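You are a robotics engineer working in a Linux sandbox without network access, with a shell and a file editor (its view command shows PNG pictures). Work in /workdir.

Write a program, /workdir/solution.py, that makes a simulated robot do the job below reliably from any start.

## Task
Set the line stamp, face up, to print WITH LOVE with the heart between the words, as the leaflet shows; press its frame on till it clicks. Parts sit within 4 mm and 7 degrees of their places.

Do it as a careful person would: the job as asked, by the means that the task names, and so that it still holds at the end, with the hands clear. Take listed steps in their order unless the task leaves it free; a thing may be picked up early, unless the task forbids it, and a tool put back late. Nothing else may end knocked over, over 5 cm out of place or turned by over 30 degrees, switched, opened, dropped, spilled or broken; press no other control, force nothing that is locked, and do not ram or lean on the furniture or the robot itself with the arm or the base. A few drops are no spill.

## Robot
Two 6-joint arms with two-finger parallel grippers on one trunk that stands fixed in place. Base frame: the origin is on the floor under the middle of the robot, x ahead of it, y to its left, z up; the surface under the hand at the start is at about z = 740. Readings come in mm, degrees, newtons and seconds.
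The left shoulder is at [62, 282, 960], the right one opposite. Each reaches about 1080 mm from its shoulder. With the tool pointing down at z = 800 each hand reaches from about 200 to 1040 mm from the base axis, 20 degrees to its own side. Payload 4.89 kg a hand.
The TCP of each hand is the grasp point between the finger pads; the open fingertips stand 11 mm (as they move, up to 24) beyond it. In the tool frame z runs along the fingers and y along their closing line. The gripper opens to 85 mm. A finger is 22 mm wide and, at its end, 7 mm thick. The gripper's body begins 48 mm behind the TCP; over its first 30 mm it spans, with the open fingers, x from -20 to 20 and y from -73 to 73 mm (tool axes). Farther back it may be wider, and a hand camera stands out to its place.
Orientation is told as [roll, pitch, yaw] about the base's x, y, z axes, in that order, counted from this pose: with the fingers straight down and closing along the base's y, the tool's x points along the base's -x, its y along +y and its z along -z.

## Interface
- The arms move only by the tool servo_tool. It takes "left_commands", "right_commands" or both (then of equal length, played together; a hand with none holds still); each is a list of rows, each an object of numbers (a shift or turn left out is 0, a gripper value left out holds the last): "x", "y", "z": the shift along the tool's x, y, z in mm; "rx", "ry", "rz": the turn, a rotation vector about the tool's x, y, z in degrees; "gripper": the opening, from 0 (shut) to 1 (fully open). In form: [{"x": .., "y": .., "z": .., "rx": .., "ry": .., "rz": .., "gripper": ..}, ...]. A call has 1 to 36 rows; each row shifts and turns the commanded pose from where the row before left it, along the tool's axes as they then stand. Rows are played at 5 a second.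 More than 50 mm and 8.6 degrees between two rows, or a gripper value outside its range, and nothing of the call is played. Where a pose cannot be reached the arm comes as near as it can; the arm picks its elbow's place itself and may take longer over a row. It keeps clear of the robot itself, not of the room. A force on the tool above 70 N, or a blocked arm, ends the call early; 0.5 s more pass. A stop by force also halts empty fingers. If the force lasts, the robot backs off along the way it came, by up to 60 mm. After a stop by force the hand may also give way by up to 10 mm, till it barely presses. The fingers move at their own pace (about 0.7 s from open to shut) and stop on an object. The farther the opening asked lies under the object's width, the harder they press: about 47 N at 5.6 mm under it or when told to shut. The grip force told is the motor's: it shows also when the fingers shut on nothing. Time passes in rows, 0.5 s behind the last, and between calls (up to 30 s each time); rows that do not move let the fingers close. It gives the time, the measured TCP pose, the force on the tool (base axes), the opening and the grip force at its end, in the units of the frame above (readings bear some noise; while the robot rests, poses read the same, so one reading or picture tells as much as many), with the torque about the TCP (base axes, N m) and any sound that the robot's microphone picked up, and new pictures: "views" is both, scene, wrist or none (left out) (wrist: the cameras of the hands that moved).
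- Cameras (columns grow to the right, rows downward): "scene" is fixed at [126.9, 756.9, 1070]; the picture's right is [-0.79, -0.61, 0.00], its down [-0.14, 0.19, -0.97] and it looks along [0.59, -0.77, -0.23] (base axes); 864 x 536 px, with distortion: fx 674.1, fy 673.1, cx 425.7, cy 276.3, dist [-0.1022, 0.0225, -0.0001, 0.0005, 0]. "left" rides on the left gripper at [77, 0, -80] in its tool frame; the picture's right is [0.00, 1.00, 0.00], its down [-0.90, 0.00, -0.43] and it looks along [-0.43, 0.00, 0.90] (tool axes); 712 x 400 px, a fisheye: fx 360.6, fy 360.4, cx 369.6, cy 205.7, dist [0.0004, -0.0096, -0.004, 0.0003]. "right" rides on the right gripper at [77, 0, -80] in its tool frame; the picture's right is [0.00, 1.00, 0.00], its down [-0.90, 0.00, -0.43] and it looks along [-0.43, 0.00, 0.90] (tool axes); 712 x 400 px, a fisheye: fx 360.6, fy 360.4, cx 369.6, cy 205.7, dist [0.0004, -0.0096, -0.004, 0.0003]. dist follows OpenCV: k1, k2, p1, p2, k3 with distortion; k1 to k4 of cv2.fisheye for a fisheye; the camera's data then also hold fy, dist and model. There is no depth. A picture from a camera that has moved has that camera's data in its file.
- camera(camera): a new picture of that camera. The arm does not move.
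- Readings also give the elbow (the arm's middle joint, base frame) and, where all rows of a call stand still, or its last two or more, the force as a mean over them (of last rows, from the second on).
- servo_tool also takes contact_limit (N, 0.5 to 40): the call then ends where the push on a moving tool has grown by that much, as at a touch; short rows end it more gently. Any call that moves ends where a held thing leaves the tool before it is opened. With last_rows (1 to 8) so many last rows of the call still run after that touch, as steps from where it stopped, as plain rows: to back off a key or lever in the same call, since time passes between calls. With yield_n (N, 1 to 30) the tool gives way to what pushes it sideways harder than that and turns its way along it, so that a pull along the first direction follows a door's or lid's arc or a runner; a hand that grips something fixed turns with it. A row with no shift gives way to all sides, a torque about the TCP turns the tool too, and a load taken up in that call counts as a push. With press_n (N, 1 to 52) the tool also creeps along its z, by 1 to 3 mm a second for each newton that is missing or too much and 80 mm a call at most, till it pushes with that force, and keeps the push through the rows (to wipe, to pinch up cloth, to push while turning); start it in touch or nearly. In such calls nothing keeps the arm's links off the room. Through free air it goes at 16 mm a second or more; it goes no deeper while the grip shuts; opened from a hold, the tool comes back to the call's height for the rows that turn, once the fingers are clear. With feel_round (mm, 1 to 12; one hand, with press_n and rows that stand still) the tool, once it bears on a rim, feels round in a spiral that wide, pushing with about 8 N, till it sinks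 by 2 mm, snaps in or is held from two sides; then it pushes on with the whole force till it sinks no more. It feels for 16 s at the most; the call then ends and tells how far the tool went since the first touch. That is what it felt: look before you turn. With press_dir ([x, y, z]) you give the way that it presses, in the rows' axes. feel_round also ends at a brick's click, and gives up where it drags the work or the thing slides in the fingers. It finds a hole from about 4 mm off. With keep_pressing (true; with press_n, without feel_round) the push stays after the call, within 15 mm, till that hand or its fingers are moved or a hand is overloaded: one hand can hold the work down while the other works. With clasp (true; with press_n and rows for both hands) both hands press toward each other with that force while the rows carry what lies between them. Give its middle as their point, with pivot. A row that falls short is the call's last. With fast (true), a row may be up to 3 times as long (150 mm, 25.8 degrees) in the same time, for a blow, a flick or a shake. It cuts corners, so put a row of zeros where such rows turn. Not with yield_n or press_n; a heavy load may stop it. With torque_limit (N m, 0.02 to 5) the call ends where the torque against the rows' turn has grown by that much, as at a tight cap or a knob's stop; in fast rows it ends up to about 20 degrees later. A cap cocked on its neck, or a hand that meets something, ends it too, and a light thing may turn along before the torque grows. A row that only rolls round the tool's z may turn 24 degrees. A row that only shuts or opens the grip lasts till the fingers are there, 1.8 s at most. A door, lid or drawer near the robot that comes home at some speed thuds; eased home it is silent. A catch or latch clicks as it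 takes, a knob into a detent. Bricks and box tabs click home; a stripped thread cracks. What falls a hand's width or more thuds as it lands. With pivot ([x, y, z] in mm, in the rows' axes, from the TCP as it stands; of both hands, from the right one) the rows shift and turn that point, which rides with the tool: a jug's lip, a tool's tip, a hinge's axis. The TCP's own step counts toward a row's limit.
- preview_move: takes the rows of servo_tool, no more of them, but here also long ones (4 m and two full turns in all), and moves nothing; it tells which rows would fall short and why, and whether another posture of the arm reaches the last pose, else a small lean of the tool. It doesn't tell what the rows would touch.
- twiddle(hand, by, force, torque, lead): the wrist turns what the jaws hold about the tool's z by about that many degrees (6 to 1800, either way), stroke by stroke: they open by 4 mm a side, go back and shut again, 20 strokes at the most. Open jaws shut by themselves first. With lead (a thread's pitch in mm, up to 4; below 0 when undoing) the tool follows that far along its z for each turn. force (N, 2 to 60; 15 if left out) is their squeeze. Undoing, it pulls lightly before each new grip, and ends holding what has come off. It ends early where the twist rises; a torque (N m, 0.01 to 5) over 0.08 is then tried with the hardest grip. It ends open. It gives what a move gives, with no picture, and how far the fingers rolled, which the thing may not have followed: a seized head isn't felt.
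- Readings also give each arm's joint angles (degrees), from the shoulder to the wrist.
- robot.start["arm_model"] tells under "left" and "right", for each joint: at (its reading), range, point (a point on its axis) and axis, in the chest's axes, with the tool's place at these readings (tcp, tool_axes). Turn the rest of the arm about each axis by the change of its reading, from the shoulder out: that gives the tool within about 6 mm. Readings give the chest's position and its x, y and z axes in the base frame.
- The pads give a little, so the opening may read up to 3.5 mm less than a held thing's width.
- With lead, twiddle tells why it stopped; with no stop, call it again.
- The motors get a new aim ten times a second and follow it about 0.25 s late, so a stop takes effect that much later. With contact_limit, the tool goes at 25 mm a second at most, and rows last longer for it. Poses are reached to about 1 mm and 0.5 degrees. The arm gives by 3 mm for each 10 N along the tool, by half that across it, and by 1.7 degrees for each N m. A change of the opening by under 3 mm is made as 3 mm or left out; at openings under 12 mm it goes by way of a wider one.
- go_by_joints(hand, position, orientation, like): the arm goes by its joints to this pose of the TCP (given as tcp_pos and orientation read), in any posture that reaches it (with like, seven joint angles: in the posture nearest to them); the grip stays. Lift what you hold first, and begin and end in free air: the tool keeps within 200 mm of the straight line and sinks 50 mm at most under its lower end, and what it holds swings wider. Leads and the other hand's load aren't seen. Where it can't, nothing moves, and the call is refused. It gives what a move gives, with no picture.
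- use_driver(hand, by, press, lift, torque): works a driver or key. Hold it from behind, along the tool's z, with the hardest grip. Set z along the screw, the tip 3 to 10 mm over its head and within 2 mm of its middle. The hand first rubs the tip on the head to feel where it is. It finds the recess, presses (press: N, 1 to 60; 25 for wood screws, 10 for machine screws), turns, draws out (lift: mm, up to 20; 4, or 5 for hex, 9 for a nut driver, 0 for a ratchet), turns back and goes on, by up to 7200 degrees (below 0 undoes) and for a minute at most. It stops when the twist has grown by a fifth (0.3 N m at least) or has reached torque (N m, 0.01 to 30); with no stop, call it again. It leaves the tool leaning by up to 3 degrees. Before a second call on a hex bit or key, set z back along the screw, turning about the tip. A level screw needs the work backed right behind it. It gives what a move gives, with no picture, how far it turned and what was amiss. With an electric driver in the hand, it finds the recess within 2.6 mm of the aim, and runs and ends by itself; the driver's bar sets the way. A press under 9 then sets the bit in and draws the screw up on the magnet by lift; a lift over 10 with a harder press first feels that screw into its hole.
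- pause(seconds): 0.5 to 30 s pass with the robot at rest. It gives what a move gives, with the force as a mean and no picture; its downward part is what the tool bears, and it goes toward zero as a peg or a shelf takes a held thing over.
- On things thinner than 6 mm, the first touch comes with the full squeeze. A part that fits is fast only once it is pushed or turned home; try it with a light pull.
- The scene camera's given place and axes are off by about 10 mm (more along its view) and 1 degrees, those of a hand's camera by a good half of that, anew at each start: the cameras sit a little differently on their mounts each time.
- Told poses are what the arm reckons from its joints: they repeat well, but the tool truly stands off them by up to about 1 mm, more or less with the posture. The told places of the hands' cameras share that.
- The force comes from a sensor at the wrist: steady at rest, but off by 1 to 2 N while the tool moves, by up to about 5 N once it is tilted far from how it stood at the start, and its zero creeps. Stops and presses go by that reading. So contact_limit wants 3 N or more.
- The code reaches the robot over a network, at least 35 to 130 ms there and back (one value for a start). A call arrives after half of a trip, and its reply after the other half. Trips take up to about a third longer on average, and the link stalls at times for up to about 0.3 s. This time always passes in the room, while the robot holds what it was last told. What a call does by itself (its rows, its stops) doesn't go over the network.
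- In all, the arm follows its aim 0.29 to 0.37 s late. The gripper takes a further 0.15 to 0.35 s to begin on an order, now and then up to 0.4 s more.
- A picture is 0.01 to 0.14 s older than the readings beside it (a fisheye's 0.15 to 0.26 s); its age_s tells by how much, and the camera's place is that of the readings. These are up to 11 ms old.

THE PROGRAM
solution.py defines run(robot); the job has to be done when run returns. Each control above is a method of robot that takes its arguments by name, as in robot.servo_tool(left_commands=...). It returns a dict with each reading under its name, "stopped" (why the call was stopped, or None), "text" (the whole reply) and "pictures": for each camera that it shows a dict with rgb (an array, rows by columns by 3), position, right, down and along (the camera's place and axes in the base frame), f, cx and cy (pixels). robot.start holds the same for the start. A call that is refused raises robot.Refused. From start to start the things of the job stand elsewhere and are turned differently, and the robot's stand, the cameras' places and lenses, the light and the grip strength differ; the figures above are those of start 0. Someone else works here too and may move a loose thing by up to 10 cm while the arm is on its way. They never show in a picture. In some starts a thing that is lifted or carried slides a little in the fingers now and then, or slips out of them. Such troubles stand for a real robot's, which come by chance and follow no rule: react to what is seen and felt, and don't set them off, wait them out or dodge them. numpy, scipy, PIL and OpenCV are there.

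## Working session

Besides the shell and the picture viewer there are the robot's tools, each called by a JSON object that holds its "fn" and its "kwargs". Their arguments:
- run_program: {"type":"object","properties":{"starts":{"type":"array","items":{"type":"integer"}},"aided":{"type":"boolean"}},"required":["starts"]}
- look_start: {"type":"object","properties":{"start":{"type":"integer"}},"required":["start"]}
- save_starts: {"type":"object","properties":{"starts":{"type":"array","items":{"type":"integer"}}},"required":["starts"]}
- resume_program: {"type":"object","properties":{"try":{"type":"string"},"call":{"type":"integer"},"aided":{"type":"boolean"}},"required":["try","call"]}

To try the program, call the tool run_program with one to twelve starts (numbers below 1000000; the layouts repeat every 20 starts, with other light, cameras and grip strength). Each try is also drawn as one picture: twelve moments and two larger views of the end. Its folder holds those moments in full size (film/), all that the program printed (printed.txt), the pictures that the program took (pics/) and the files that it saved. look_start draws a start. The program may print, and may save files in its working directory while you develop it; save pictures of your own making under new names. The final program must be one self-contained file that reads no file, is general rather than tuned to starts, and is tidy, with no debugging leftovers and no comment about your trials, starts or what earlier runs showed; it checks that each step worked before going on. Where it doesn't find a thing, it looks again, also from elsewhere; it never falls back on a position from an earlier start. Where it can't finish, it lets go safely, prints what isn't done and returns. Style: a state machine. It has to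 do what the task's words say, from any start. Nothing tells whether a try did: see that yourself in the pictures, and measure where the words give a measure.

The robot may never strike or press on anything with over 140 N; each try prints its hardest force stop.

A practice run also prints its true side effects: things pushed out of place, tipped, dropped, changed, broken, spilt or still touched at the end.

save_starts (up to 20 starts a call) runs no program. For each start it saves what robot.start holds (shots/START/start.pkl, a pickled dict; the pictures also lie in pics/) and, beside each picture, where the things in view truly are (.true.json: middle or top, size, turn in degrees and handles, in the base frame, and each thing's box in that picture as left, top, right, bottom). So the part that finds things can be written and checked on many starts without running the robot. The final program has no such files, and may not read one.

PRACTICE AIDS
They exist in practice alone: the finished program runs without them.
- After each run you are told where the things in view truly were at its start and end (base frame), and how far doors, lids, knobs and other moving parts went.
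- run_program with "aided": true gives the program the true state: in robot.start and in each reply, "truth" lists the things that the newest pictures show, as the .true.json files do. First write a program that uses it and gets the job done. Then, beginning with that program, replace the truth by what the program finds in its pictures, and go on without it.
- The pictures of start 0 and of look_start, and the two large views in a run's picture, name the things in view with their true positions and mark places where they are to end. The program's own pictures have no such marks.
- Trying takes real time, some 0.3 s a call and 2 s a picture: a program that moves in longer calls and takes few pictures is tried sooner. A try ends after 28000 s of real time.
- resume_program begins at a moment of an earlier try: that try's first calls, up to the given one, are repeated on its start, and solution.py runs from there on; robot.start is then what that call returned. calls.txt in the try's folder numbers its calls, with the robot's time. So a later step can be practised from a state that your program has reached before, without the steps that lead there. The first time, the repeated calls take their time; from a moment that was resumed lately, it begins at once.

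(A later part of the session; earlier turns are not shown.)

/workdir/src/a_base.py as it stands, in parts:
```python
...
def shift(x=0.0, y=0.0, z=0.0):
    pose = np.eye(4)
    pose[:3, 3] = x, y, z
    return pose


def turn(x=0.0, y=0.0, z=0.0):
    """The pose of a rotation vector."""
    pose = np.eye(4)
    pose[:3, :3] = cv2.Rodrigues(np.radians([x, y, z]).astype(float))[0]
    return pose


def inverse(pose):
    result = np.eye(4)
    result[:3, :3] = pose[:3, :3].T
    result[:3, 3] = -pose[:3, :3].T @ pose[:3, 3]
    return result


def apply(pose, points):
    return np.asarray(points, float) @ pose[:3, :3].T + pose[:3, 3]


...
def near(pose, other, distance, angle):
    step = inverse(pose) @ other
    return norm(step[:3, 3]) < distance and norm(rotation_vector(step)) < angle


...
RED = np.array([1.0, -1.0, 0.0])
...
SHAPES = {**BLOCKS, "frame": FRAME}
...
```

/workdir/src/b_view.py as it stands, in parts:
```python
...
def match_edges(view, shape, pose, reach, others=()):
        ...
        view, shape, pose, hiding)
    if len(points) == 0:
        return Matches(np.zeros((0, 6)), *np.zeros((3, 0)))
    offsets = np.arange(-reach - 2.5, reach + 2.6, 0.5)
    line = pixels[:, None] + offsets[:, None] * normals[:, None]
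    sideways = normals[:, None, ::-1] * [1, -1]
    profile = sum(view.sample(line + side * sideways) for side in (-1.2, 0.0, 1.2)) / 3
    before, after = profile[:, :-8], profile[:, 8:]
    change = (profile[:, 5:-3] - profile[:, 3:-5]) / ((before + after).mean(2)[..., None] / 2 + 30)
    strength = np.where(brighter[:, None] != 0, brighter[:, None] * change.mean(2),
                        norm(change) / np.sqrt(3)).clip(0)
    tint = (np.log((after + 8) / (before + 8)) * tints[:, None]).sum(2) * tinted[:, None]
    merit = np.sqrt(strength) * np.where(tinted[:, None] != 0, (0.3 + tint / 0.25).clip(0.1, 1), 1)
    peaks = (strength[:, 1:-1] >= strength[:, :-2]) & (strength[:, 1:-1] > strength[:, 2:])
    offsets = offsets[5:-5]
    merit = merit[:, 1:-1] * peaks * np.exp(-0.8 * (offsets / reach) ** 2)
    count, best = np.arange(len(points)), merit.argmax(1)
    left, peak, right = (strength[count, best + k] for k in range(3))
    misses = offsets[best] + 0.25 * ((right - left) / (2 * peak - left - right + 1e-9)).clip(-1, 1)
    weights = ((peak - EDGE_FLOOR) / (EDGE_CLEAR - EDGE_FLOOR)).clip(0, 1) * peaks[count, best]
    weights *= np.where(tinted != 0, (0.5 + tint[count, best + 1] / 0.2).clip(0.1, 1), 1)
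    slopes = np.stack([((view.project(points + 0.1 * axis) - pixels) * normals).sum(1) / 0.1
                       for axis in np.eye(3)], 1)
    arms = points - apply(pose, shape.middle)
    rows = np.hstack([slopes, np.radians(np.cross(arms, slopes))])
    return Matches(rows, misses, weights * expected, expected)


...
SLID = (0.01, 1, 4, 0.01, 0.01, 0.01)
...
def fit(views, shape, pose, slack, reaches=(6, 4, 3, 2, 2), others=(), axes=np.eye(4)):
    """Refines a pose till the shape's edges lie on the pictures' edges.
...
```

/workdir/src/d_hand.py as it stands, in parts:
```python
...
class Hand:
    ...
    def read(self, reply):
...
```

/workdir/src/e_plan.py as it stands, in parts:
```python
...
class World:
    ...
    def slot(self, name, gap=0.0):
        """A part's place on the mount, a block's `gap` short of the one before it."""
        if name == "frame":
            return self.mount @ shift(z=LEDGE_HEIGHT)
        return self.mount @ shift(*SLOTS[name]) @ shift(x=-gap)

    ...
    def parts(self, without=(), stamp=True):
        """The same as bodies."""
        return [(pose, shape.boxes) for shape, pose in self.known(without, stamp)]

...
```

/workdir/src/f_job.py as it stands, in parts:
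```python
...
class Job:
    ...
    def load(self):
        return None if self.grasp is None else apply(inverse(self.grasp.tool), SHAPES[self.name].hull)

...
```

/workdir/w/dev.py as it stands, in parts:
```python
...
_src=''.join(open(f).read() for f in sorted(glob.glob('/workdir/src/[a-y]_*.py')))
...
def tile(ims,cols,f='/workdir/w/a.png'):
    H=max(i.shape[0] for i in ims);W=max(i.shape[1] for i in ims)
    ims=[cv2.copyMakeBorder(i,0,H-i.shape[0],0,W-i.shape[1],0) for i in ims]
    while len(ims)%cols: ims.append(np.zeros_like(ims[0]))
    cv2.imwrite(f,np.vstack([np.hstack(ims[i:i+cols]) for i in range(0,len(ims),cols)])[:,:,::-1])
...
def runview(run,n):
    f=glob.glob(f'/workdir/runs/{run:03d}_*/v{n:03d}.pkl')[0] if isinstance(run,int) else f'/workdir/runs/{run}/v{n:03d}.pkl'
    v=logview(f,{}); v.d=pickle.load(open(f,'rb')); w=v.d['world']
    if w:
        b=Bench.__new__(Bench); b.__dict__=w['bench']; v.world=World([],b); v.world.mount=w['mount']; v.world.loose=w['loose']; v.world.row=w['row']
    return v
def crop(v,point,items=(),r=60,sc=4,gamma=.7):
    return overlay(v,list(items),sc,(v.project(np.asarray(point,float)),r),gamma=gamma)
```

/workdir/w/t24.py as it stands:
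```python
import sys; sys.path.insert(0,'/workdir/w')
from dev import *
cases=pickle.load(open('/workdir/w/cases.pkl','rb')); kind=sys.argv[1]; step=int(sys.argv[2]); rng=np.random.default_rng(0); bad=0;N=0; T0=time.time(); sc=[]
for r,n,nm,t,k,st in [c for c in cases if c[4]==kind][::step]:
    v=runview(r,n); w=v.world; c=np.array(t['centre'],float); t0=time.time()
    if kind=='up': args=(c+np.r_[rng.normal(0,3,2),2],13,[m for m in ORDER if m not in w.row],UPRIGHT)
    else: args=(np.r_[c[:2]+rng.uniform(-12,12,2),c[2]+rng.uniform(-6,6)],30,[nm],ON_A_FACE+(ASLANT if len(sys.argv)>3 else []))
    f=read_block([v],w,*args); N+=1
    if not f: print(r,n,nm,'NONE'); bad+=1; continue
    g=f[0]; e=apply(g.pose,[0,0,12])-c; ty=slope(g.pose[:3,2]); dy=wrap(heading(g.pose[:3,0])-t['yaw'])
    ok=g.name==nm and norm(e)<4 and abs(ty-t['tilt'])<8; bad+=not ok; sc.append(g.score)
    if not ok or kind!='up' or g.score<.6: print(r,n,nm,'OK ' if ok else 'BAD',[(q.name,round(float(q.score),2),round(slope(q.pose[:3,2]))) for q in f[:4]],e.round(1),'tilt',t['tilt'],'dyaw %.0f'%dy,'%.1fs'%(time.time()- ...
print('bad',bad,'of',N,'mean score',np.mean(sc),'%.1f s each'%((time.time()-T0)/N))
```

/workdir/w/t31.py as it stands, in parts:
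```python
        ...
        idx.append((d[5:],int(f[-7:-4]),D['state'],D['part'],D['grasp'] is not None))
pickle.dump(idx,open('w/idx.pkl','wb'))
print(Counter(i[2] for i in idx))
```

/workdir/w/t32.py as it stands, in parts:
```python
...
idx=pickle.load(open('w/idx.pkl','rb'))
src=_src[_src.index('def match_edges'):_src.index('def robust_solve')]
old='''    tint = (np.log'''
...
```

View /workdir/w/a.png

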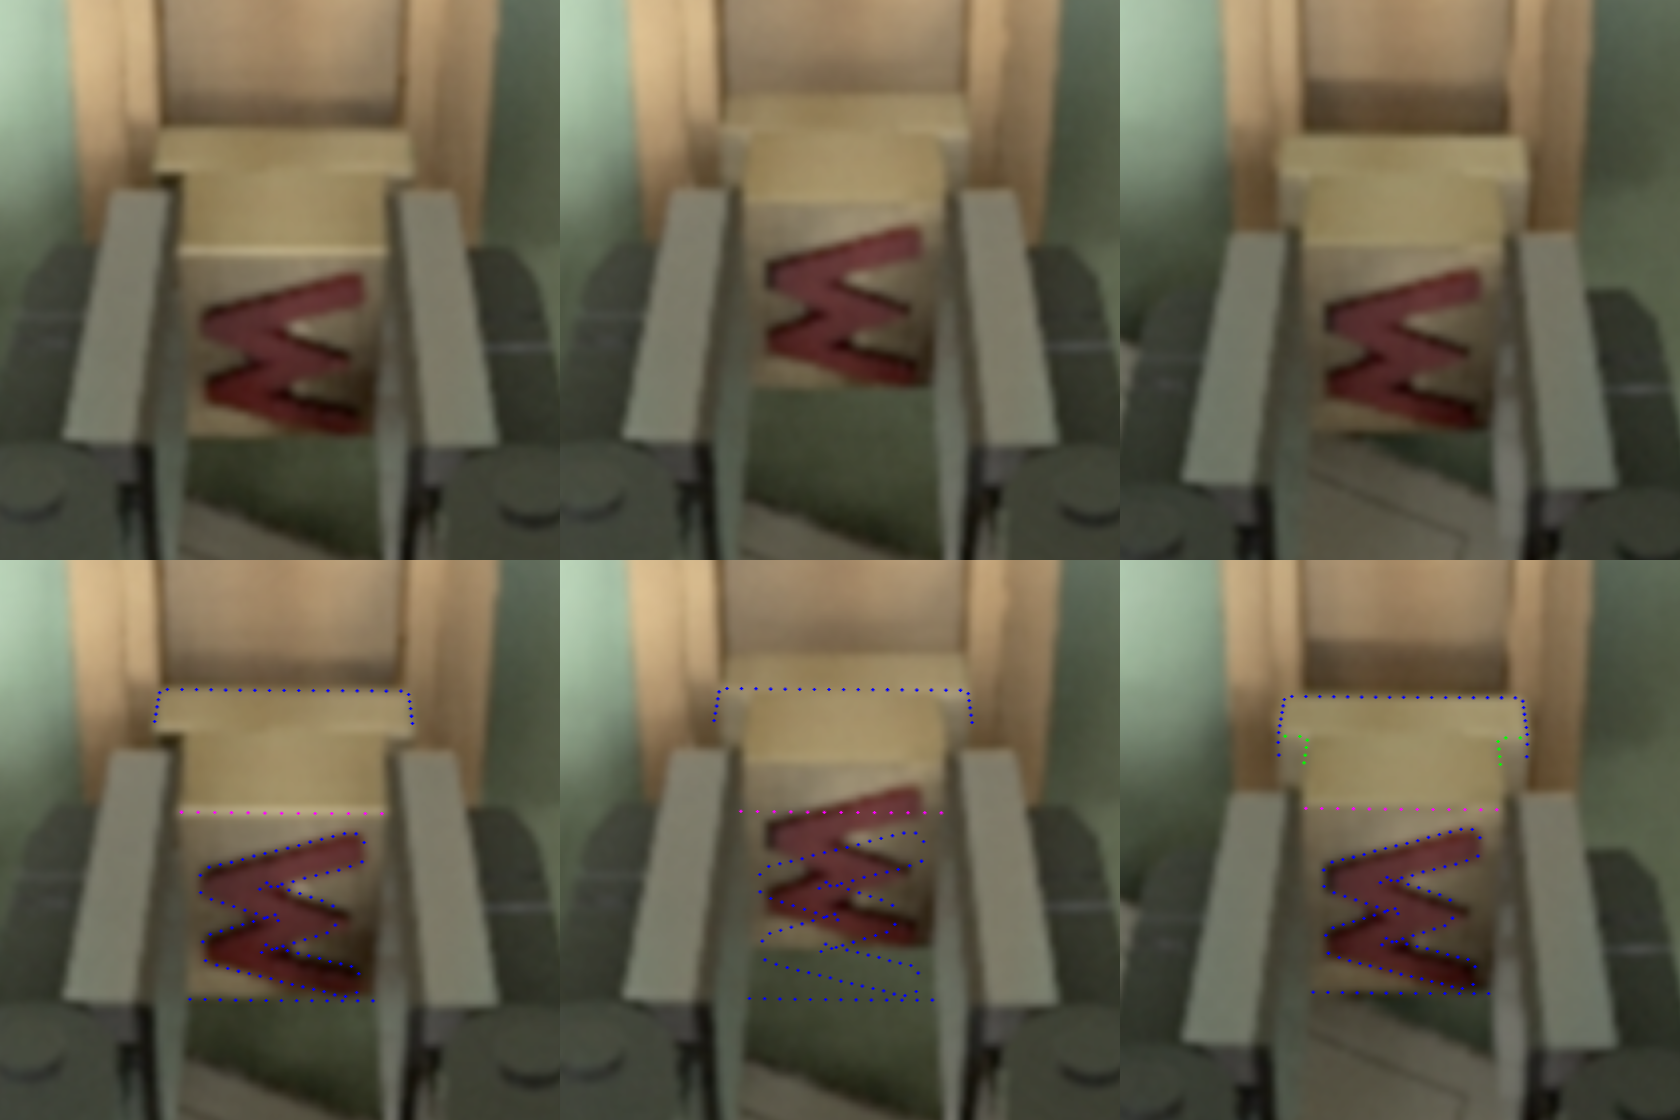

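```bash
cd /workdir && grep -n -B12 -A50 "view 29 " runs/022_start4/log.txt | cut -c1-190
```

```text
147-   view 28 left
148-   fit W 0.59/130 [755.2 140.7 770.7  31.7   0.4] moved [ 0.   -0.05  0.03  0.    0.    0.  ]
149-   fit mount 0.66/301 [701.3 106.9 740.   31.8   0. ] moved [ 0.03 -0.16 -0.    0.    0.    0.01]
150-INSERT W t=181 cpu=45
151-   mv l 1 [753.4 140.  804. ] err [ 0.13  0.16  0.53  0.    0.   -0.  ] op 18.7 sq 34 F [-0.1  0.  -0.4] 5.0  
152-   mv l 1 [753.4 140.  804. ] err [ 0.06  0.17 -0.47  0.    0.   -0.  ] op 18.7 sq 34 F [-0.1 -0.3 -0.5] 5.0  
153-   mv l 1 [754.3 139.5 802.1] err [-0.44 -0.72  0.43  0.    0.   -0.  ] op 18.7 sq 34 F [-0.4 -0.2 -0.4] 5.0  
154-   mv l 1 [752.9 139.5 801. ] err [ 1.    0.46  0.53  0.    0.   -0.  ] op 18.7 sq 35 F [-0.1  0.2 -0.7] 5.0  
155-   mv l 15 [753.3 139.6 797.1] err [ -0.36  -0.2  -10.57   0.     0.1   -0.  ] op 18.7 sq 34 F [ 0.   0.  -0.9] 4 stopped in row 8 (left hand): the force on the tool changed by as much 
156-   mv l 2 [753.2 139.4 805.1] err [ 0.19 -0.12  0.    0.    0.   -0.  ] op 18.7 sq 34 F [ 0.   0.2 -1.1]   
157-LOWER W t=188 cpu=45
158-   mv l 1 [753.9 140.3 805.1] err [-0.4   0.34  0.43  0.    0.    0.  ] op 18.7 sq 34 F [ 0.3  0.  -0.3] 5.0  
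159:   view 29 left
160-   fit W 0.24/143 [755.9 140.2 771.1  31.7   0.4] moved [ 0.01 -0.75  1.51  0.    0.   -0.  ]
161-   fit W 0.51/142 [755.5 140.8 762.1  31.7   0.4] moved [-4.94  0.02 -7.32  0.   10.   -0.  ]
162-WITHDRAW W t=190 cpu=46
163-   mv l 7 [753.8 140.3 830.9] err [ 0.09  0.05 -0.91  0.    0.   -0.  ] op 18.7 sq 34 F [ 0.  -0.1 -1.2]   
164-INSPECT W t=194 cpu=46
165-   view 30 left
166-   fit W 0.53/142 [755.5 140.8 787.9  31.7   0.4] moved [ 0.   -0.06  0.02  0.    0.   -0.  ]
167-   fit W 0.54/142 [755.5 140.8 787.9  31.7   0.4] moved [-4.88 -0.06  0.16  0.   10.   -0.  ]
168-CARRY W t=194 cpu=47
169-   mv l 1 [753.3 139.5 830.1] err [ 0.65  0.18 -0.12 -0.1  -0.01  0.07] op 18.7 sq 34 F [-0.3  0.  -0.9]   
170-   view 31 left
171-   fit W 0.54/142 [754.7 140.2 787.2  31.7   0.1] moved [ 0.   -0.01  0.06  0.   -0.   -0.  ]
172-   fit W 0.33/137 [758.6 143.  786.6  31.7  10. ] moved [-0.22  0.31 -1.21 -0.    0.    0.  ]
173-   fit mount 0.62/340 [701.2 107.1 740.   31.8   0. ] moved [ 0.02  0.23 -0.    0.    0.    0.01]
174-LOWER W t=198 cpu=48
175-   mv l 2 [754.9 139.7 825.6] err [-0.8  -0.67  0.31 -0.    0.    0.  ] op 18.7 sq 34 F [ 0.1 -0.2 -0.9] 5.0  
176-   mv l 5 [754.  140.2 813.1] err [-0.3   0.23 -0.19 -0.    0.    0.  ] op 18.7 sq 34 F [-0.2  0.1 -0.7] 5.0  
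177-   view 32 left
178-   fit W 0.56/142 [755.4 141.  770.3  31.7   0.1] moved [-0.    0.02 -0.04  0.    0.   -0.  ]
179-   fit mount 0.63/309 [701.2 107.1 740.   31.7   0. ] moved [ 0.03  0.04 -0.    0.    0.   -0.03]
180-INSERT W t=202 cpu=48
181-   mv l 1 [753.5 139.5 811.6] err [ 0.66 -0.21  0.36 -0.    0.    0.  ] op 18.7 sq 34 F [ 0.  -0.3 -0.7] 5.0  
182-   mv l 1 [753.6 139.6 811.5] err [ 0.13 -0.01 -0.54 -0.    0.   -0.  ] op 18.7 sq 34 F [ 0.  -0.1 -0.8] 5.0  
183-   mv l 1 [754.4 140.3 809.7] err [-0.85  0.14  0.25  0.1   0.   -0.  ] op 18.7 sq 34 F [-0.2  0.2 -1. ] 5.0  
184-   mv l 1 [754.3 140.1 808.6] err [-0.14 -0.1   0.35 -0.1   0.    0.  ] op 18.7 sq 35 F [ 0.   0.  -0.9] 5.0  
185-   mv l 15 [754.  140.1 797.3] err [ 0.28  0.16 -3.34 -0.    0.   -0.  ] op 18.7 sq 34 F [ 0.2  0.  -0.2] 4 stopped in row 15 (left hand): the force on the tool changed by as muc 
186-SEAT W t=210 cpu=48
187-   mv l 1 [754.2 140.1 798.2] err [-0.17 -0.11  0.3  -0.    0.   -0.  ] op 18.7 sq 34 F [ 0.2  0.1 -0.8] 5.0  
188-   mv l 4 [757.1 141.8 798. ] err [ 0.25 -0.18  0.5  -0.    0.   -0.  ] op 18.7 sq 34 F [-0.1  0.2 -1. ] 5.0  
189-   mv l 2 [756.8 141.8 797.1] err [ 0.26  0.16 -0.3  -0.    0.   -0.  ] op 18.7 sq 34 F [-0.1 -0.3 -1.3] 4  
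190-   mv l 0 [756.8 141.8 797.1] err  op 28.9 sq 0 F [-0.4  0.  -1. ]   
191-   mv l 3 [757.  141.7 832.8] err [ 0.13 -0.13 -0.7   0.1   0.   -0.  ] op 28.9 sq 0 F [ 0.   0.3 -1.1]   
192-CHECK_BLOCK W t=217 cpu=48
193-   mv l 1 [739.9 131.2 832.9] err [ 0.07  0.05  0.04  0.   -0.1  -0.  ] op 28.9 sq 0 F [ 0.4  0.2 -0.9]   
194-   view 33 left
195-   fit mount 0.61/397 [701.7 107.5 740.   31.9   0. ] moved [ 0.65  0.06 -0.   -0.   -0.    0.19]
196-   fit W 0.64/184 [757.7 142.  755.   31.8   0. ] moved [-0.87 -0.31 -0.   -0.   -0.   -0.18]
197-CHOOSE W t=219 cpu=49
198-DEVISE W t=219 cpu=49
199-APPROACH I t=219 cpu=49
200-   mv l 4 [716.6 211.8 811.4] err [ 0.18 -0.43 -0.79 -0.    0.   -0.39] op 28.9 sq 0 F [ 0.   0.  -1.1]   
201-   view 34 left
202-   fit I 0.73/146 [723.3 212.3 739.7   1.4   0. ] moved [ 0.07 -0.03  0.    0.    0.    0.39]
203-PICK I t=222 cpu=49
204-   mv l 1 [717.1 212.6 802.3] err [-0.27  0.43  0.31 -0.1   0.1   0.  ] op 28.9 sq 0 F [ 0.2 -0.1 -0.8]   
205-   mv l 7 [717.1 212.4 776.1] err [-0.26  0.23 -0.49 -0.1   0.1   0.  ] op 28.9 sq 0 F [ 0.1  0.  -1. ] 7.0  
206-   mv l 0 [717.1 212.4 776.2] err  op 18.7 sq 35 F [ 0.3 -0.4 -0.7]   
207-   mv l 5 [717.2 212.2 823.4] err [-0.1 -0.2  0.8 -0.   0.   0. ] op 18.7 sq 34 F [ 0.3  0.2 -1.4]   
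208-INSPECT I t=229 cpu=49
209-   view 35 left
```

```bash
cd /workdir && python w/cases.py | head -1 && (python w/t24.py up 4 > w/up_old.txt & python w/t24.py other 1 a > w/oth_old.txt; wait) && python - <<'E'
p='/workdir/src/b_view.py'; s=open(p).read()
old='''    tint = (np.log((after + 8) / (before + 8)) * tints[:, None]).sum(2) * tinted[:, None]
'''
new='''    on_glyph = (tinted * brighter != 0)[:, None]
    strength = np.maximum(strength, -change @ RED * on_glyph)
'''+old
assert old in s
open(p,'w').write(s.replace(old,new))
E
(python w/t24.py up 4 > w/up_new.txt & python w/t24.py other 1 a > w/oth_new.txt; wait); tail -n 8 w/up_old.txt w/up_new.txt | cut -c1-220; grep -c OK w/oth_old.txt w/oth_new.txt; grep -h -v "OK " w/oth_old.txt | cut -c1-200; echo; grep -h -v "OK " w/oth_new.txt | cut -c1-200
```

```text
Counter({('up', 'identify'): 253, ('mount', 'identify'): 65, ('other', 'identify'): 30, ('other', 'puzzle'): 30, ('mount', 'puzzle'): 29, ('up', 'puzzle'): 3})
Still running in the background as job /tmp/bash_jobs.1000/73b9dade767f (pid 5267).
```

```bash
cat /tmp/bash_jobs.1000/73b9dade767f/stdout; cd /workdir; paste <(cut -c1-60 w/oth_old.txt) <(cut -c1-110 w/oth_new.txt) | head -12
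```

```text
Counter({('up', 'identify'): 253, ('mount', 'identify'): 65, ('other', 'identify'): 30, ('other', 'puzzle'): 30, ('mount', 'puzzle'): 29, ('up', 'puzzle'): 3})
==> w/up_old.txt <==
021_start6 150 heart BAD [('heart', 0.4, 0), ('heart', 0.38, 0), ('V', 0.34, 5), ('L', 0.3, 0)] [ 0.   3.  -0.3] tilt 180 dyaw -1 2.3s
bad 1 of 64 mean score 0.7727193520472981 2.0 s each

==> w/up_new.txt <==
021_start6 150 heart BAD [('heart', 0.41, 0), ('heart', 0.41, 0), ('V', 0.35, 5), ('L', 0.3, 0)] [ 0.   3.  -0.3] tilt 180 dyaw 179 1.8s
bad 1 of 64 mean score 0.7736615872002132 2.0 s each
w/oth_old.txt:46
w/oth_new.txt:48
018_start3 19 V BAD [('V', 0.52, 146), ('V', 0.52, 98), ('V', 0.52, 98), ('V', 0.52, 146)] [-2.3 -4.4  0.9] tilt 90 dyaw 8 8.0s
018_start3 95 E BAD [('E', 0.77, 100), ('E', 0.76, 90), ('E', 0.75, 82), ('E', 0.74, 82)] [ 0.3 -2.1  0.1] tilt 90 dyaw 173 8.8s
018_start3 96 E BAD [('E', 0.64, 97), ('E', 0.62, 90), ('E', 0.6, 90), ('E', 0.46, 134)] [ 4.6 -7.1  1.3] tilt 90 dyaw -180 8.6s
018_start3 99 E BAD [('E', 0.8, 81), ('E', 0.75, 90), ('E', 0.56, 98), ('E', 0.55, 98)] [-1.9 -1.1  1.5] tilt 90 dyaw -161 6.7s
020_start10 17 H BAD [('H', 0.64, 89), ('H', 0.64, 89), ('H', 0.53, 75), ('H', 0.53, 75)] [-2.2  2.   8.2] tilt 90 dyaw -91 8.6s
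020_start13 18 T BAD [('T', 0.6, 16), ('T', 0.57, 10), ('T', 0.53, 20), ('T', 0.51, 12)] [ 0.4 -2.2 -5.2] tilt 18 dyaw 1 4.3s
021_start6 52 W BAD [('W', 0.77, 76), ('W', 0.7, 76), ('W', 0.53, 76), ('W', 0.51, 152)] [ 3.   0.4 -2.1] tilt 90 dyaw -167 4.5s
021_start6 65 I BAD [('I', 0.8, 136), ('I', 0.8, 136), ('I', 0.7, 103), ('I', 0.69, 103)] [-2.3  0.1 -4.4] tilt 104 dyaw -1 4.2s
021_start6 79 I BAD [('I', 0.74, 140), ('I', 0.74, 139), ('I', 0.69, 103), ('I', 0.68, 103)] [ 1.3 -5.5 -0. ] tilt 104 dyaw -179 4.4s
021_start6 100 T BAD [('T', 0.69, 156), ('T', 0.67, 156), ('T', 0.66, 104), ('T', 0.66, 170)] [ 3.8 -1.  -6. ] tilt 104 dyaw 3 3.8s
021_start6 101 T BAD [('T', 0.69, 117), ('T', 0.65, 117), ('T', 0.64, 104), ('T', 0.63, 141)] [ 1.9 -3.4 -0.4] tilt 104 dyaw 177 4.3s
021_start6 143 heart BAD [('heart', 0.67, 158), ('heart', 0.66, 158), ('heart', 0.64, 104), ('heart', 0.63, 104)] [ 1.7  1.4 -5.9] tilt 104 dyaw -180 4.3s
021_start6 175 L BAD [('L', 0.79, 101), ('L', 0.76, 91), ('L', 0.71, 82), ('L', 0.64, 57)] [ 2.3 -1.1 -3.8] tilt 90 dyaw -169 3.9s
022_start6 99 O BAD [('O', 0.26, 139), ('O', 0.26, 139), ('O', 0.08, 83), ('O', 0.08, 83)] [-2.4 -2.9  7.2] tilt 90 dyaw 158 4.4s
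bad 14 of 60 mean score 0.7192263077567324 5.3 s each

018_start3 19 V BAD [('V', 0.53, 98), ('V', 0.52, 146), ('V', 0.52, 98), ('V', 0.52, 146)] [-2.4 -3.4  4.7] tilt 90 dyaw 5 9.2s
018_start3 99 E BAD [('E', 0.8, 81), ('E', 0.75, 90), ('E', 0.57, 98), ('E', 0.56, 98)] [-1.9 -1.1  1.5] tilt 90 dyaw -160 7.9s
020_start10 17 H BAD [('H', 0.64, 89), ('H', 0.64, 89), ('H', 0.53, 75), ('H', 0.53, 75)] [-2.3  2.   8.6] tilt 90 dyaw -91 7.0s
020_start13 18 T BAD [('T', 0.61, 16), ('T', 0.58, 10), ('T', 0.54, 20), ('T', 0.51, 12)] [ 0.4 -2.3 -5.2] tilt 18 dyaw 1 4.4s
021_start6 52 W BAD [('W', 0.78, 76), ('W', 0.7, 76), ('W', 0.51, 152), ('W', 0.51, 82)] [ 2.9  0.4 -2.1] tilt 90 dyaw -167 3.4s
021_start6 65 I BAD [('I', 0.8, 136), ('I', 0.8, 136), ('I', 0.7, 103), ('I', 0.69, 103)] [-2.3  0.1 -4.4] tilt 104 dyaw -1 3.0s
021_start6 100 T BAD [('T', 0.69, 156), ('T', 0.67, 156), ('T', 0.66, 104), ('T', 0.66, 170)] [ 3.8 -1.  -6. ] tilt 104 dyaw 3 3.8s
021_start6 101 T BAD [('T', 0.73, 117), ('T', 0.69, 117), ('T', 0.64, 104), ('T', 0.63, 141)] [ 1.9 -3.4 -0.3] tilt 104 dyaw -3 4.0s
021_start6 143 heart BAD [('heart', 0.67, 158), ('heart', 0.66, 158), ('heart', 0.64, 104), ('heart', 0.63, 104)] [ 1.7  1.4 -5.9] tilt 104 dyaw -180 3.2s
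021_start6 175 L BAD [('L', 0.79, 101), ('L', 0.76, 91), ('L', 0.71, 82), ('L', 0.64, 57)] [ 2.3 -1.1 -3.8] tilt 90 dyaw -169 3.7s
022_start6 99 O BAD [('O', 0.26, 139), ('O', 0.26, 139), ('O', 0.08, 83), ('O', 0.08, 83)] [-2.4 -2.9  7.2] tilt 90 dyaw 158 3.2s
023_start14 17 I BAD [('I', 0.87, 82), ('I', 0.87, 82), ('I', 0.84, 82), ('I', 0.73, 71)] [-0.1  0.3 -1. ] tilt 90 dyaw -140 3.7s
bad 12 of 60 mean score 0.732665498506171 5.1 s each
018_start0 14 T OK  [('T', 0.73, 18), ('T', 0.61, 18), ('T',	018_start0 14 T OK  [('T', 0.73, 18), ('T', 0.63, 18), ('T', 0.58, 13), ('T', 0.35, 168)] [-1.   0.6 -1.1] til
018_start0 18 T OK  [('T', 0.76, 19), ('T', 0.62, 19), ('T',	018_start0 18 T OK  [('T', 0.76, 19), ('T', 0.62, 19), ('T', 0.52, 41), ('T', 0.49, 35)] [-0.6  0.9 -2.2] tilt
018_start1 10 O OK  [('O', 0.89, 14), ('O', 0.89, 14), ('O',	018_start1 10 O OK  [('O', 0.89, 14), ('O', 0.89, 14), ('O', 0.68, 10), ('O', 0.67, 10)] [-0.1  1.  -0.9] tilt
018_start1 18 O OK  [('O', 0.75, 14), ('O', 0.75, 14), ('O',	018_start1 18 O OK  [('O', 0.76, 14), ('O', 0.75, 14), ('O', 0.75, 14), ('O', 0.75, 14)] [-0.2  0.1 -0.2] tilt
018_start3 13 T OK  [('T', 0.69, 21), ('T', 0.65, 24), ('T',	018_start3 13 T OK  [('T', 0.7, 21), ('T', 0.66, 24), ('T', 0.6, 21), ('T', 0.42, 100)] [ 0.2 -0.9 -3. ] tilt 
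018_start3 17 V OK  [('V', 0.76, 90), ('V', 0.75, 90), ('V',	018_start3 17 V OK  [('V', 0.76, 90), ('V', 0.75, 90), ('V', 0.58, 97), ('V', 0.5, 97)] [ 0.1 -0.7  0.5] tilt 
018_start3 18 T OK  [('T', 0.82, 20), ('T', 0.69, 20), ('T',	018_start3 18 T OK  [('T', 0.82, 20), ('T', 0.68, 20), ('T', 0.58, 32), ('T', 0.49, 40)] [ 0.4 -1.4 -0. ] tilt
018_start3 19 V BAD [('V', 0.52, 146), ('V', 0.52, 98), ('V'	018_start3 19 V BAD [('V', 0.53, 98), ('V', 0.52, 146), ('V', 0.52, 98), ('V', 0.52, 146)] [-2.4 -3.4  4.7] ti
018_start3 63 V OK  [('V', 0.79, 90), ('V', 0.65, 89), ('V',	018_start3 63 V OK  [('V', 0.79, 90), ('V', 0.65, 89), ('V', 0.57, 98), ('V', 0.56, 95)] [0.3 0.  0.5] tilt 90
018_start3 64 V OK  [('V', 0.73, 90), ('V', 0.7, 124), ('V',	018_start3 64 V OK  [('V', 0.77, 90), ('V', 0.7, 124), ('V', 0.44, 142), ('V', 0.32, 159)] [ 0.5 -0.3  0.5] ti
018_start3 95 E BAD [('E', 0.77, 100), ('E', 0.76, 90), ('E'	018_start3 95 E OK  [('E', 0.77, 82), ('E', 0.77, 100), ('E', 0.76, 90), ('E', 0.75, 82)] [-0.3  0.3  2.4] til
018_start3 96 E BAD [('E', 0.64, 97), ('E', 0.62, 90), ('E',	018_start3 96 E OK  [('E', 0.72, 90), ('E', 0.66, 90), ('E', 0.65, 97), ('E', 0.46, 134)] [ 0.1 -0.8  0.5] til
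```

```bash
cd /workdir && cat > w/scores.py <<'E'
import glob,re,sys,collections,numpy as np
acc=collections.defaultdict(list)
for d in sorted(glob.glob('/workdir/runs/0*')):
    if int(d.split('/')[-1][:3])<int(sys.argv[1]): continue
    st=None;best={};view=0
    def flush():
        for k,v in best.items(): acc[k].append((v,d.split('/')[-1],view))
        best.clear()
    for l in open(d+'/log.txt'):
        if l[0].isupper(): flush(); st=l.split()[0]
        elif l.startswith('   view'): flush(); view=l.split()[1]
        elif l.startswith('   fit'):
            p=l.split(); kind=p[1] if p[1] in('mount','stamp','frame') else 'block'
            s=float(p[2].split('/')[0]); best[(st,kind)]=max(best.get((st,kind),0),s)
    flush()
for k in sorted(acc):
    a=sorted(acc[k]); print(k,len(a),np.percentile([x[0] for x in a],[5,25,50]).round(2),' '.join('%.2f:%s/%s'%x for x in a[:5]))
E
python w/scores.py 18
```

```text
('APPROACH', 'block') 288 [0.52 0.64 0.69] 0.00:020_start11/43 0.01:018_start1/19 0.02:018_start0/46 0.02:019_start7/18 0.06:018_start3/73
('APPROACH', 'frame') 18 [0.73 0.76 0.78] 0.69:018_start3/110 0.74:020_start10/75 0.74:020_start13/71 0.75:023_start16/77 0.76:020_start11/75
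('CARRY', 'block') 192 [0.36 0.46 0.53] 0.29:018_start3/22 0.29:019_start5/35 0.31:019_start5/20 0.31:020_start10/21 0.32:018_start1/34
('CARRY', 'frame') 17 [0.66 0.67 0.68] 0.65:022_start4/173 0.66:020_start13/73 0.66:020_start8/86 0.67:018_start1/81 0.67:018_start3/112
('CARRY', 'mount') 187 [0.55 0.6  0.64] 0.51:020_start13/52 0.52:019_start5/73 0.52:020_start12/30 0.53:023_start12/30 0.54:019_start5/78
('CARRY', 'stamp') 17 [0.46 0.49 0.55] 0.45:020_start10/77 0.46:020_start9/69 0.47:019_start7/89 0.49:018_start1/81 0.49:018_start3/112
('CHECK_BLOCK', 'block') 174 [0.48 0.55 0.62] 0.38:023_start15/92 0.44:023_start15/42 0.45:023_start15/37 0.46:023_start14/48 0.47:020_start12/37
('CHECK_BLOCK', 'mount') 156 [0.54 0.58 0.62] 0.49:019_start5/75 0.50:020_start13/39 0.50:020_start13/49 0.52:020_start12/32 0.52:023_start16/50
('CHECK_BLOCK', 'stamp') 18 [0.54 0.59 0.6 ] 0.54:020_start13/69 0.54:023_start15/92 0.57:022_start6/131 0.58:018_start0/78 0.59:019_start4/65
('CHECK_ROW', 'block') 24 [0.75 0.78 0.81] 0.74:022_start6/132 0.75:020_start13/70 0.76:019_start4/66 0.76:023_start16/75 0.77:018_start0/80
('CHECK_ROW', 'stamp') 24 [0.65 0.67 0.68] 0.64:022_start6/133 0.65:023_start16/75 0.66:019_start4/66 0.66:019_start6/64 0.67:018_start0/79
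('FINISH', 'frame') 17 [0.74 0.77 0.81] 0.72:023_start12/74 0.74:018_start0/86 0.77:019_start6/70 0.77:020_start8/89 0.77:022_start6/139
('FINISH', 'stamp') 17 [0.61 0.66 0.69] 0.56:018_start3/115 0.62:020_start13/76 0.62:023_start16/82 0.64:020_start10/80 0.66:018_start0/86
('INSPECT', 'block') 302 [0.43 0.54 0.63] 0.29:018_start3/24 0.29:019_start5/37 0.30:018_start3/23 0.31:019_start5/36 0.32:018_start1/33
('INSPECT', 'frame') 17 [0.63 0.65 0.67] 0.63:020_start11/76 0.63:023_start16/78 0.64:018_start3/111 0.64:022_start4/172 0.65:020_start13/72
('LOWER', 'block') 189 [0.32 0.41 0.49] 0.27:023_start15/79 0.28:023_start15/64 0.28:023_start15/67 0.28:023_start15/73 0.28:023_start15/82
('LOWER', 'frame') 17 [0.63 0.65 0.67] 0.61:018_start3/113 0.63:020_start9/70 0.63:023_start16/80 0.64:020_start11/78 0.65:020_start13/74
('LOWER', 'mount') 176 [0.54 0.61 0.66] 0.45:023_start14/72 0.49:019_start5/79 0.50:023_start12/31 0.51:020_start12/31 0.52:019_start6/61
('LOWER', 'stamp') 17 [0.45 0.5  0.57] 0.44:020_start9/70 0.45:018_start3/113 0.46:020_start10/78 0.47:018_start1/82 0.50:023_start16/80
('PRESS', 'frame') 17 [0.71 0.74 0.77] 0.69:019_start5/86 0.71:020_start9/71 0.72:022_start4/175 0.74:019_start6/69 0.74:023_start12/73
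('PRESS', 'stamp') 17 [0.6  0.65 0.69] 0.58:018_start3/114 0.60:020_start10/79 0.64:022_start4/175 0.65:020_start13/75 0.65:023_start16/81
('SURVEY', 'frame') 64 [0.47 0.62 0.7 ] 0.44:021_start6/306 0.45:021_start6/73 0.46:021_start6/259 0.47:021_start6/211 0.48:021_start6/142
('SURVEY', 'mount') 63 [0.55 0.6  0.68] 0.52:021_start4/207 0.52:021_start4/240 0.52:021_start4/49 0.55:021_start4/160 0.56:021_start4/224
('SURVEY', 'stamp') 1 [0.65 0.65 0.65] 0.65:022_start4/169
```

```bash
cd /workdir && grep -A4 -E "view (22|23|24) " runs/018_start3/log.txt | cut -c1-150 | head -30; cat > w/t33.py <<'E'
exec(open('w/dev.py').read())
ims=[]
for a in sys.argv[1:]:
    run,n=a.split('/'); v=runview(run,int(n)); d=v.d
    name=d['part']
    pose=v.tool@inverse(d['grasp'][0]) if d['grasp'] else v.world.slot(name)
    c=apply(pose,SHAPES[name].middle)
    ims+= [crop(v,c,[],60,3),crop(v,c,[(SHAPES[name],pose)],60,3)]
tile(ims[0::2]+ims[1::2],len(ims)//2)
E
python w/t33.py 018_start3/22 019_start5/35 019_start5/20 020_start10/21 018_start1/34
```

```text
   view 22 left
   fit W 0.12/143 [691.3 -91.  785.7 -88.4   0.4] moved [-0.   -0.47 -0.59  0.    0.   -0.  ]
   fit W 0.29/139 [692.  -91.  783.1 -88.4   0.4] moved [-4.06  0.21 -3.14  0.   10.   -0.  ]
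INSPECT W t=125 cpu=29
   view 23 left
   fit W 0.10/143 [692.2 -91.  786.  -88.4   0.4] moved [-0.    0.4  -0.25  0.    0.   -0.  ]
   fit W 0.30/138 [691.9 -91.  783.1 -88.4   0.4] moved [-4.05  0.11 -3.08  0.   10.   -0.  ]
   view 24 left
   fit W 0.29/139 [692.  -91.  783.1 -88.4   0.4] moved [-0.    0.09 -0.02  0.    0.   -0.  ]
   fit W 0.22/128 [691.9 -95.  784.7 -88.5  10. ] moved [ 0.17 -0.11  0.94  0.    0.   -0.  ]
PUT_DOWN W t=129 cpu=31
   mv l 14 [ 585.2 -141.1  814.6] err [-0.12 -0.16 -0.8  -0.2   0.3   0.  ] op 18.8 sq 24 F [ 0.6 -0.3  0.1]   
```

View /workdir/w/a.png

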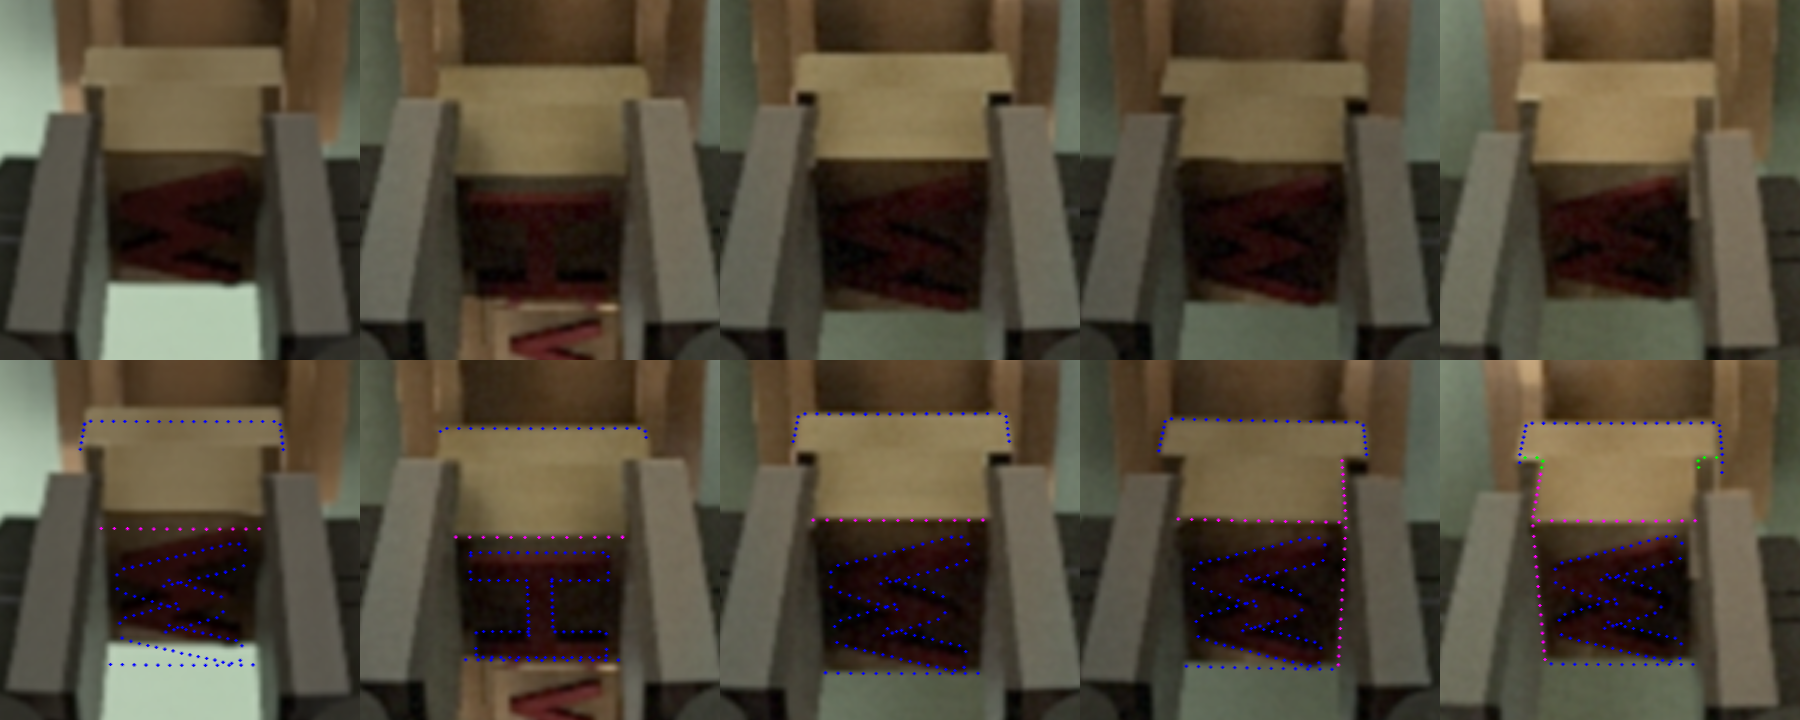

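```bash
cd /workdir && cat > w/t34.py <<'E'
exec(open('w/dev.py').read())
idx=pickle.load(open('w/idx.pkl','rb'))
src=_src[_src.index('def match_edges'):_src.index('def robust_solve')]
old='''    slopes = np.stack('''
VAR={'max':src,
 'lit':src.replace(old,'''    lit=(profile.mean((1,2))/60).clip(0.25,1)
    expected=expected*np.where(on_glyph[:,0],lit,1)
'''+old),
 'lit2':src.replace(old,'''    lit=((profile.mean((1,2))/50)**2).clip(0.15,1)
    expected=expected*np.where(on_glyph[:,0],lit,1)
'''+old),
 'floor':src.replace('/ 2 + 30)','/ 2 + 15)'),
}
res={k:[] for k in VAR}; keys=[]
todo=[i for i in idx if i[2]=='carry' and i[3]!='frame' and i[0]!='023_start15'][int(sys.argv[1])::2]
for run,n,state,part,held in todo:
    v=runview(run,n); d=v.d; pose=v.tool@inverse(d['grasp'][0]); pads=v.tool@shift(z=15)
    exec(VAR['max'],globals())
    opt=dict(reaches=(4,3,2,2),others=v.world.parts(),axes=v.tool)
    if fit([v],SHAPES[part],pose,SLID,**opt).score>0.52: continue
    keys.append((run,n,part))
    poses=[pads@shift(z=z)@turn(y=a)@inverse(pads)@pose for z,a in itertools.product((0,3,6,9),(0,-10,10,-20,20))]
    for k,s in VAR.items():
        exec(s,globals())
        fs=[fit([v],SHAPES[part],p,SLID,**opt) for p in poses]
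        b=max(fs,key=lambda f:f.score); o=max([f.score for f in fs if not near(f.pose,b.pose,2,4)])
        res[k].append((fs[0].score,b.score,o))
for k in VAR:
    a=np.array(res[k]); print(k,len(a),'best',np.percentile(a[:,1],[0,5,10,25,50]),'other',np.percentile(a[:,2],[10,50,90,100]),'margin',np.percentile(a[:,1]-a[:,2],[0,10,50]))
for i in np.argsort(np.array(res['max'])[:,0])[:12]: print(keys[i],*[np.array(res[k][i]) for k in VAR])
E
python w/t34.py 0 > w/o0.txt & python w/t34.py 1 > w/o1.txt; wait; cat w/o0.txt w/o1.txt
```

```text
max 17 best [0.4  0.42 0.43 0.47 0.5 ] other [0.35 0.4  0.46 0.58] margin [0.   0.03 0.07]
lit 17 best [0.38 0.4  0.42 0.44 0.48] other [0.37 0.41 0.46 0.53] margin [0.   0.01 0.07]
lit2 17 best [0.39 0.4  0.41 0.44 0.47] other [0.37 0.41 0.47 0.5 ] margin [0.   0.01 0.04]
floor 17 best [0.41 0.44 0.46 0.49 0.51] other [0.37 0.44 0.49 0.61] margin [0.   0.03 0.08]
('019_start5', 20, 'W') [0.4  0.4  0.39] [0.44 0.44 0.44] [0.46 0.46 0.46] [0.41 0.41 0.41]
('018_start0', 59, 'L') [0.42 0.62 0.58] [0.31 0.54 0.53] [0.29 0.5  0.5 ] [0.33 0.63 0.61]
('018_start1', 34, 'W') [0.43 0.43 0.34] [0.38 0.38 0.37] [0.37 0.39 0.37] [0.46 0.46 0.36]
('020_start10', 21, 'W') [0.43 0.43 0.36] [0.39 0.42 0.39] [0.39 0.44 0.39] [0.45 0.45 0.4 ]
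('018_start3', 28, 'W') [0.47 0.47 0.33] [0.42 0.42 0.32] [0.4  0.4  0.39] [0.49 0.49 0.35]
('020_start9', 30, 'T') [0.47 0.47 0.47] [0.54 0.54 0.45] [0.55 0.55 0.48] [0.48 0.52 0.48]
('020_start10', 61, 'O') [0.48 0.48 0.44] [0.48 0.48 0.38] [0.49 0.49 0.38] [0.53 0.53 0.48]
('020_start8', 75, 'V') [0.48 0.48 0.44] [0.49 0.49 0.46] [0.49 0.49 0.47] [0.49 0.49 0.45]
('020_start9', 20, 'W') [0.48 0.48 0.4 ] [0.51 0.51 0.41] [0.46 0.46 0.42] [0.5  0.5  0.44]
('020_start9', 53, 'O') [0.5 0.5 0.4] [0.48 0.48 0.41] [0.47 0.47 0.42] [0.53 0.53 0.43]
('020_start8', 52, 'H') [0.5  0.5  0.43] [0.51 0.51 0.41] [0.51 0.51 0.42] [0.55 0.55 0.47]
('020_start10', 51, 'heart') [0.5 0.5 0.4] [0.48 0.48 0.39] [0.47 0.47 0.39] [0.51 0.51 0.42]
max 15 best [0.38 0.4  0.42 0.44 0.47] other [0.32 0.39 0.45 0.51] margin [0.01 0.01 0.08]
lit 15 best [0.38 0.38 0.4  0.42 0.45] other [0.36 0.39 0.43 0.45] margin [0.01 0.01 0.05]
lit2 15 best [0.4  0.4  0.4  0.41 0.45] other [0.37 0.41 0.45 0.46] margin [0.01 0.01 0.04]
floor 15 best [0.42 0.43 0.44 0.45 0.5 ] other [0.35 0.43 0.47 0.53] margin [0.   0.02 0.07]
('018_start3', 22, 'W') [0.22 0.38 0.37] [0.21 0.41 0.36] [0.21 0.42 0.38] [0.27 0.42 0.39]
('018_start1', 32, 'W') [0.27 0.44 0.35] [0.15 0.38 0.37] [0.11 0.4  0.38] [0.31 0.45 0.38]
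('020_start8', 37, 'W') [0.41 0.41 0.36] [0.38 0.38 0.37] [0.37 0.41 0.38] [0.44 0.44 0.38]
('019_start5', 35, 'H') [0.42 0.54 0.42] [0.38 0.43 0.38] [0.39 0.4  0.39] [0.43 0.55 0.43]
('020_start11', 61, 'O') [0.44 0.45 0.44] [0.43 0.47 0.43] [0.45 0.48 0.45] [0.47 0.5  0.47]
('020_start11', 20, 'W') [0.44 0.44 0.32] [0.45 0.45 0.39] [0.45 0.45 0.41] [0.44 0.44 0.36]
('019_start7', 31, 'W') [0.44 0.44 0.33] [0.45 0.45 0.37] [0.45 0.45 0.39] [0.46 0.46 0.33]
('020_start9', 58, 'V') [0.45 0.45 0.41] [0.48 0.48 0.45] [0.5  0.5  0.46] [0.48 0.48 0.45]
('019_start7', 67, 'O') [0.47 0.47 0.4 ] [0.47 0.47 0.39] [0.4  0.4  0.37] [0.5  0.5  0.45]
('019_start5', 46, 'heart') [0.48 0.48 0.4 ] [0.49 0.49 0.43] [0.57 0.57 0.45] [0.5  0.5  0.43]
('023_start16', 48, 'heart') [0.49 0.49 0.31] [0.42 0.42 0.32] [0.4  0.4  0.33] [0.51 0.51 0.35]
('020_start12', 43, 'heart') [0.5  0.5  0.39] [0.45 0.45 0.41] [0.43 0.47 0.43] [0.51 0.51 0.4 ]
```

```bash
cd /workdir && cat w/drop.py w/resume.py; grep -c "" runs/023_start12/calls.txt; head -5 runs/023_start12/calls.txt
```

```text
# ---- dev only: lets each block fall once onto the mount
_carry = Job.carry
_dropped = set()
def _dropping_carry(self):
    if self.name in _dropped or self.name == "frame":
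        return _carry(self)
    _dropped.add(self.name)
    rng = np.random.default_rng(int(abs(self.world.bench.mat[0, 3] * 7 + self.hands[0].camera[0, 3] * 1000)) + len(_dropped))
    local = np.array([rng.uniform(-80, 80), rng.uniform(-12, 12), 0])
    if rng.uniform() < 0.3:
        local = SLOTS[self.name] * [1, 0, 0] + [-3 + rng.uniform(-2, 2), rng.uniform(-3, 3), 0]
    over_row = local[0] > SLOTS[self.name][0] - 8 and self.world.row and abs(local[0] - SLOTS[self.name][0] + 3) > 2
    pose = shift(*apply(self.world.mount, local)) @ shift(z=48) @ turn(z=heading(self.aim()[:3, 0]) + rng.uniform(-20, 20) * (rng.uniform() < 0.6))
    self.travel(self.hand, pose @ self.grasp.tool)
    self.bring(raised(pose, -5 if over_row else -18), 3)
    _log("   DROP", self.name, local)
    self.hand.grip(30)
    self.hand.squeeze = 0
    raise Setback
Job.carry = _dropping_carry
_count = Job.count
Job.count = lambda self, what, limit: _count(self, what, 30 if what == "finding all parts" and self.tries[what] < 3 + 2 * len(_dropped) else self.tries[what] if what == "finding all parts" else limit)

# ---- dev only: rebuilds a Job from a logged view
import glob as _glob
def resumed(robot, folder, number, start):
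    real = robot.start
    class Proxy:
        def __getattr__(s, k): return getattr(robot, k)
    proxy = Proxy(); proxy.start = _pickle.load(open(f"/workdir/shots/{start % 20}/start.pkl", "rb")); proxy.Refused = robot.Refused
    job = Job(proxy); _LOG["job"] = job
    reply = robot.pause(seconds=0.5)
    hands = {h.name: h for h in job.hands}
    for n in range(1, number + 1):
        d = _pickle.load(open(f"/workdir/runs/{folder}/v{n:03d}.pkl", "rb"))
        h = hands[d["name"]]; h.camera, h.mat_colour = d["camera"], d["mat"]
    for hand in job.hands: hand.read(reply)
    w = d["world"]; b = Bench.__new__(Bench); b.__dict__ = w["bench"]
    job.world = World(job.hands, b); job.world.mount = w["mount"]; job.world.loose, job.world.row = w["loose"], w["row"]
    job.hand, job.name, job.grasp = h, d["part"], d["grasp"] and Grasp(*d["grasp"])
    if job.grasp: job.place = job.held_pose(); job.origin = job.held_pose()
    return job

def go_on(job, state):
    job.survey, real = (lambda: (setattr(job, "survey", real), state)[1]), job.survey
    job.run()
358
1 1.1 s servo_tool
2 2.0 s servo_tool
3 5.1 s servo_tool
4 6.8 s servo_tool
5 7.7 s servo_tool
```

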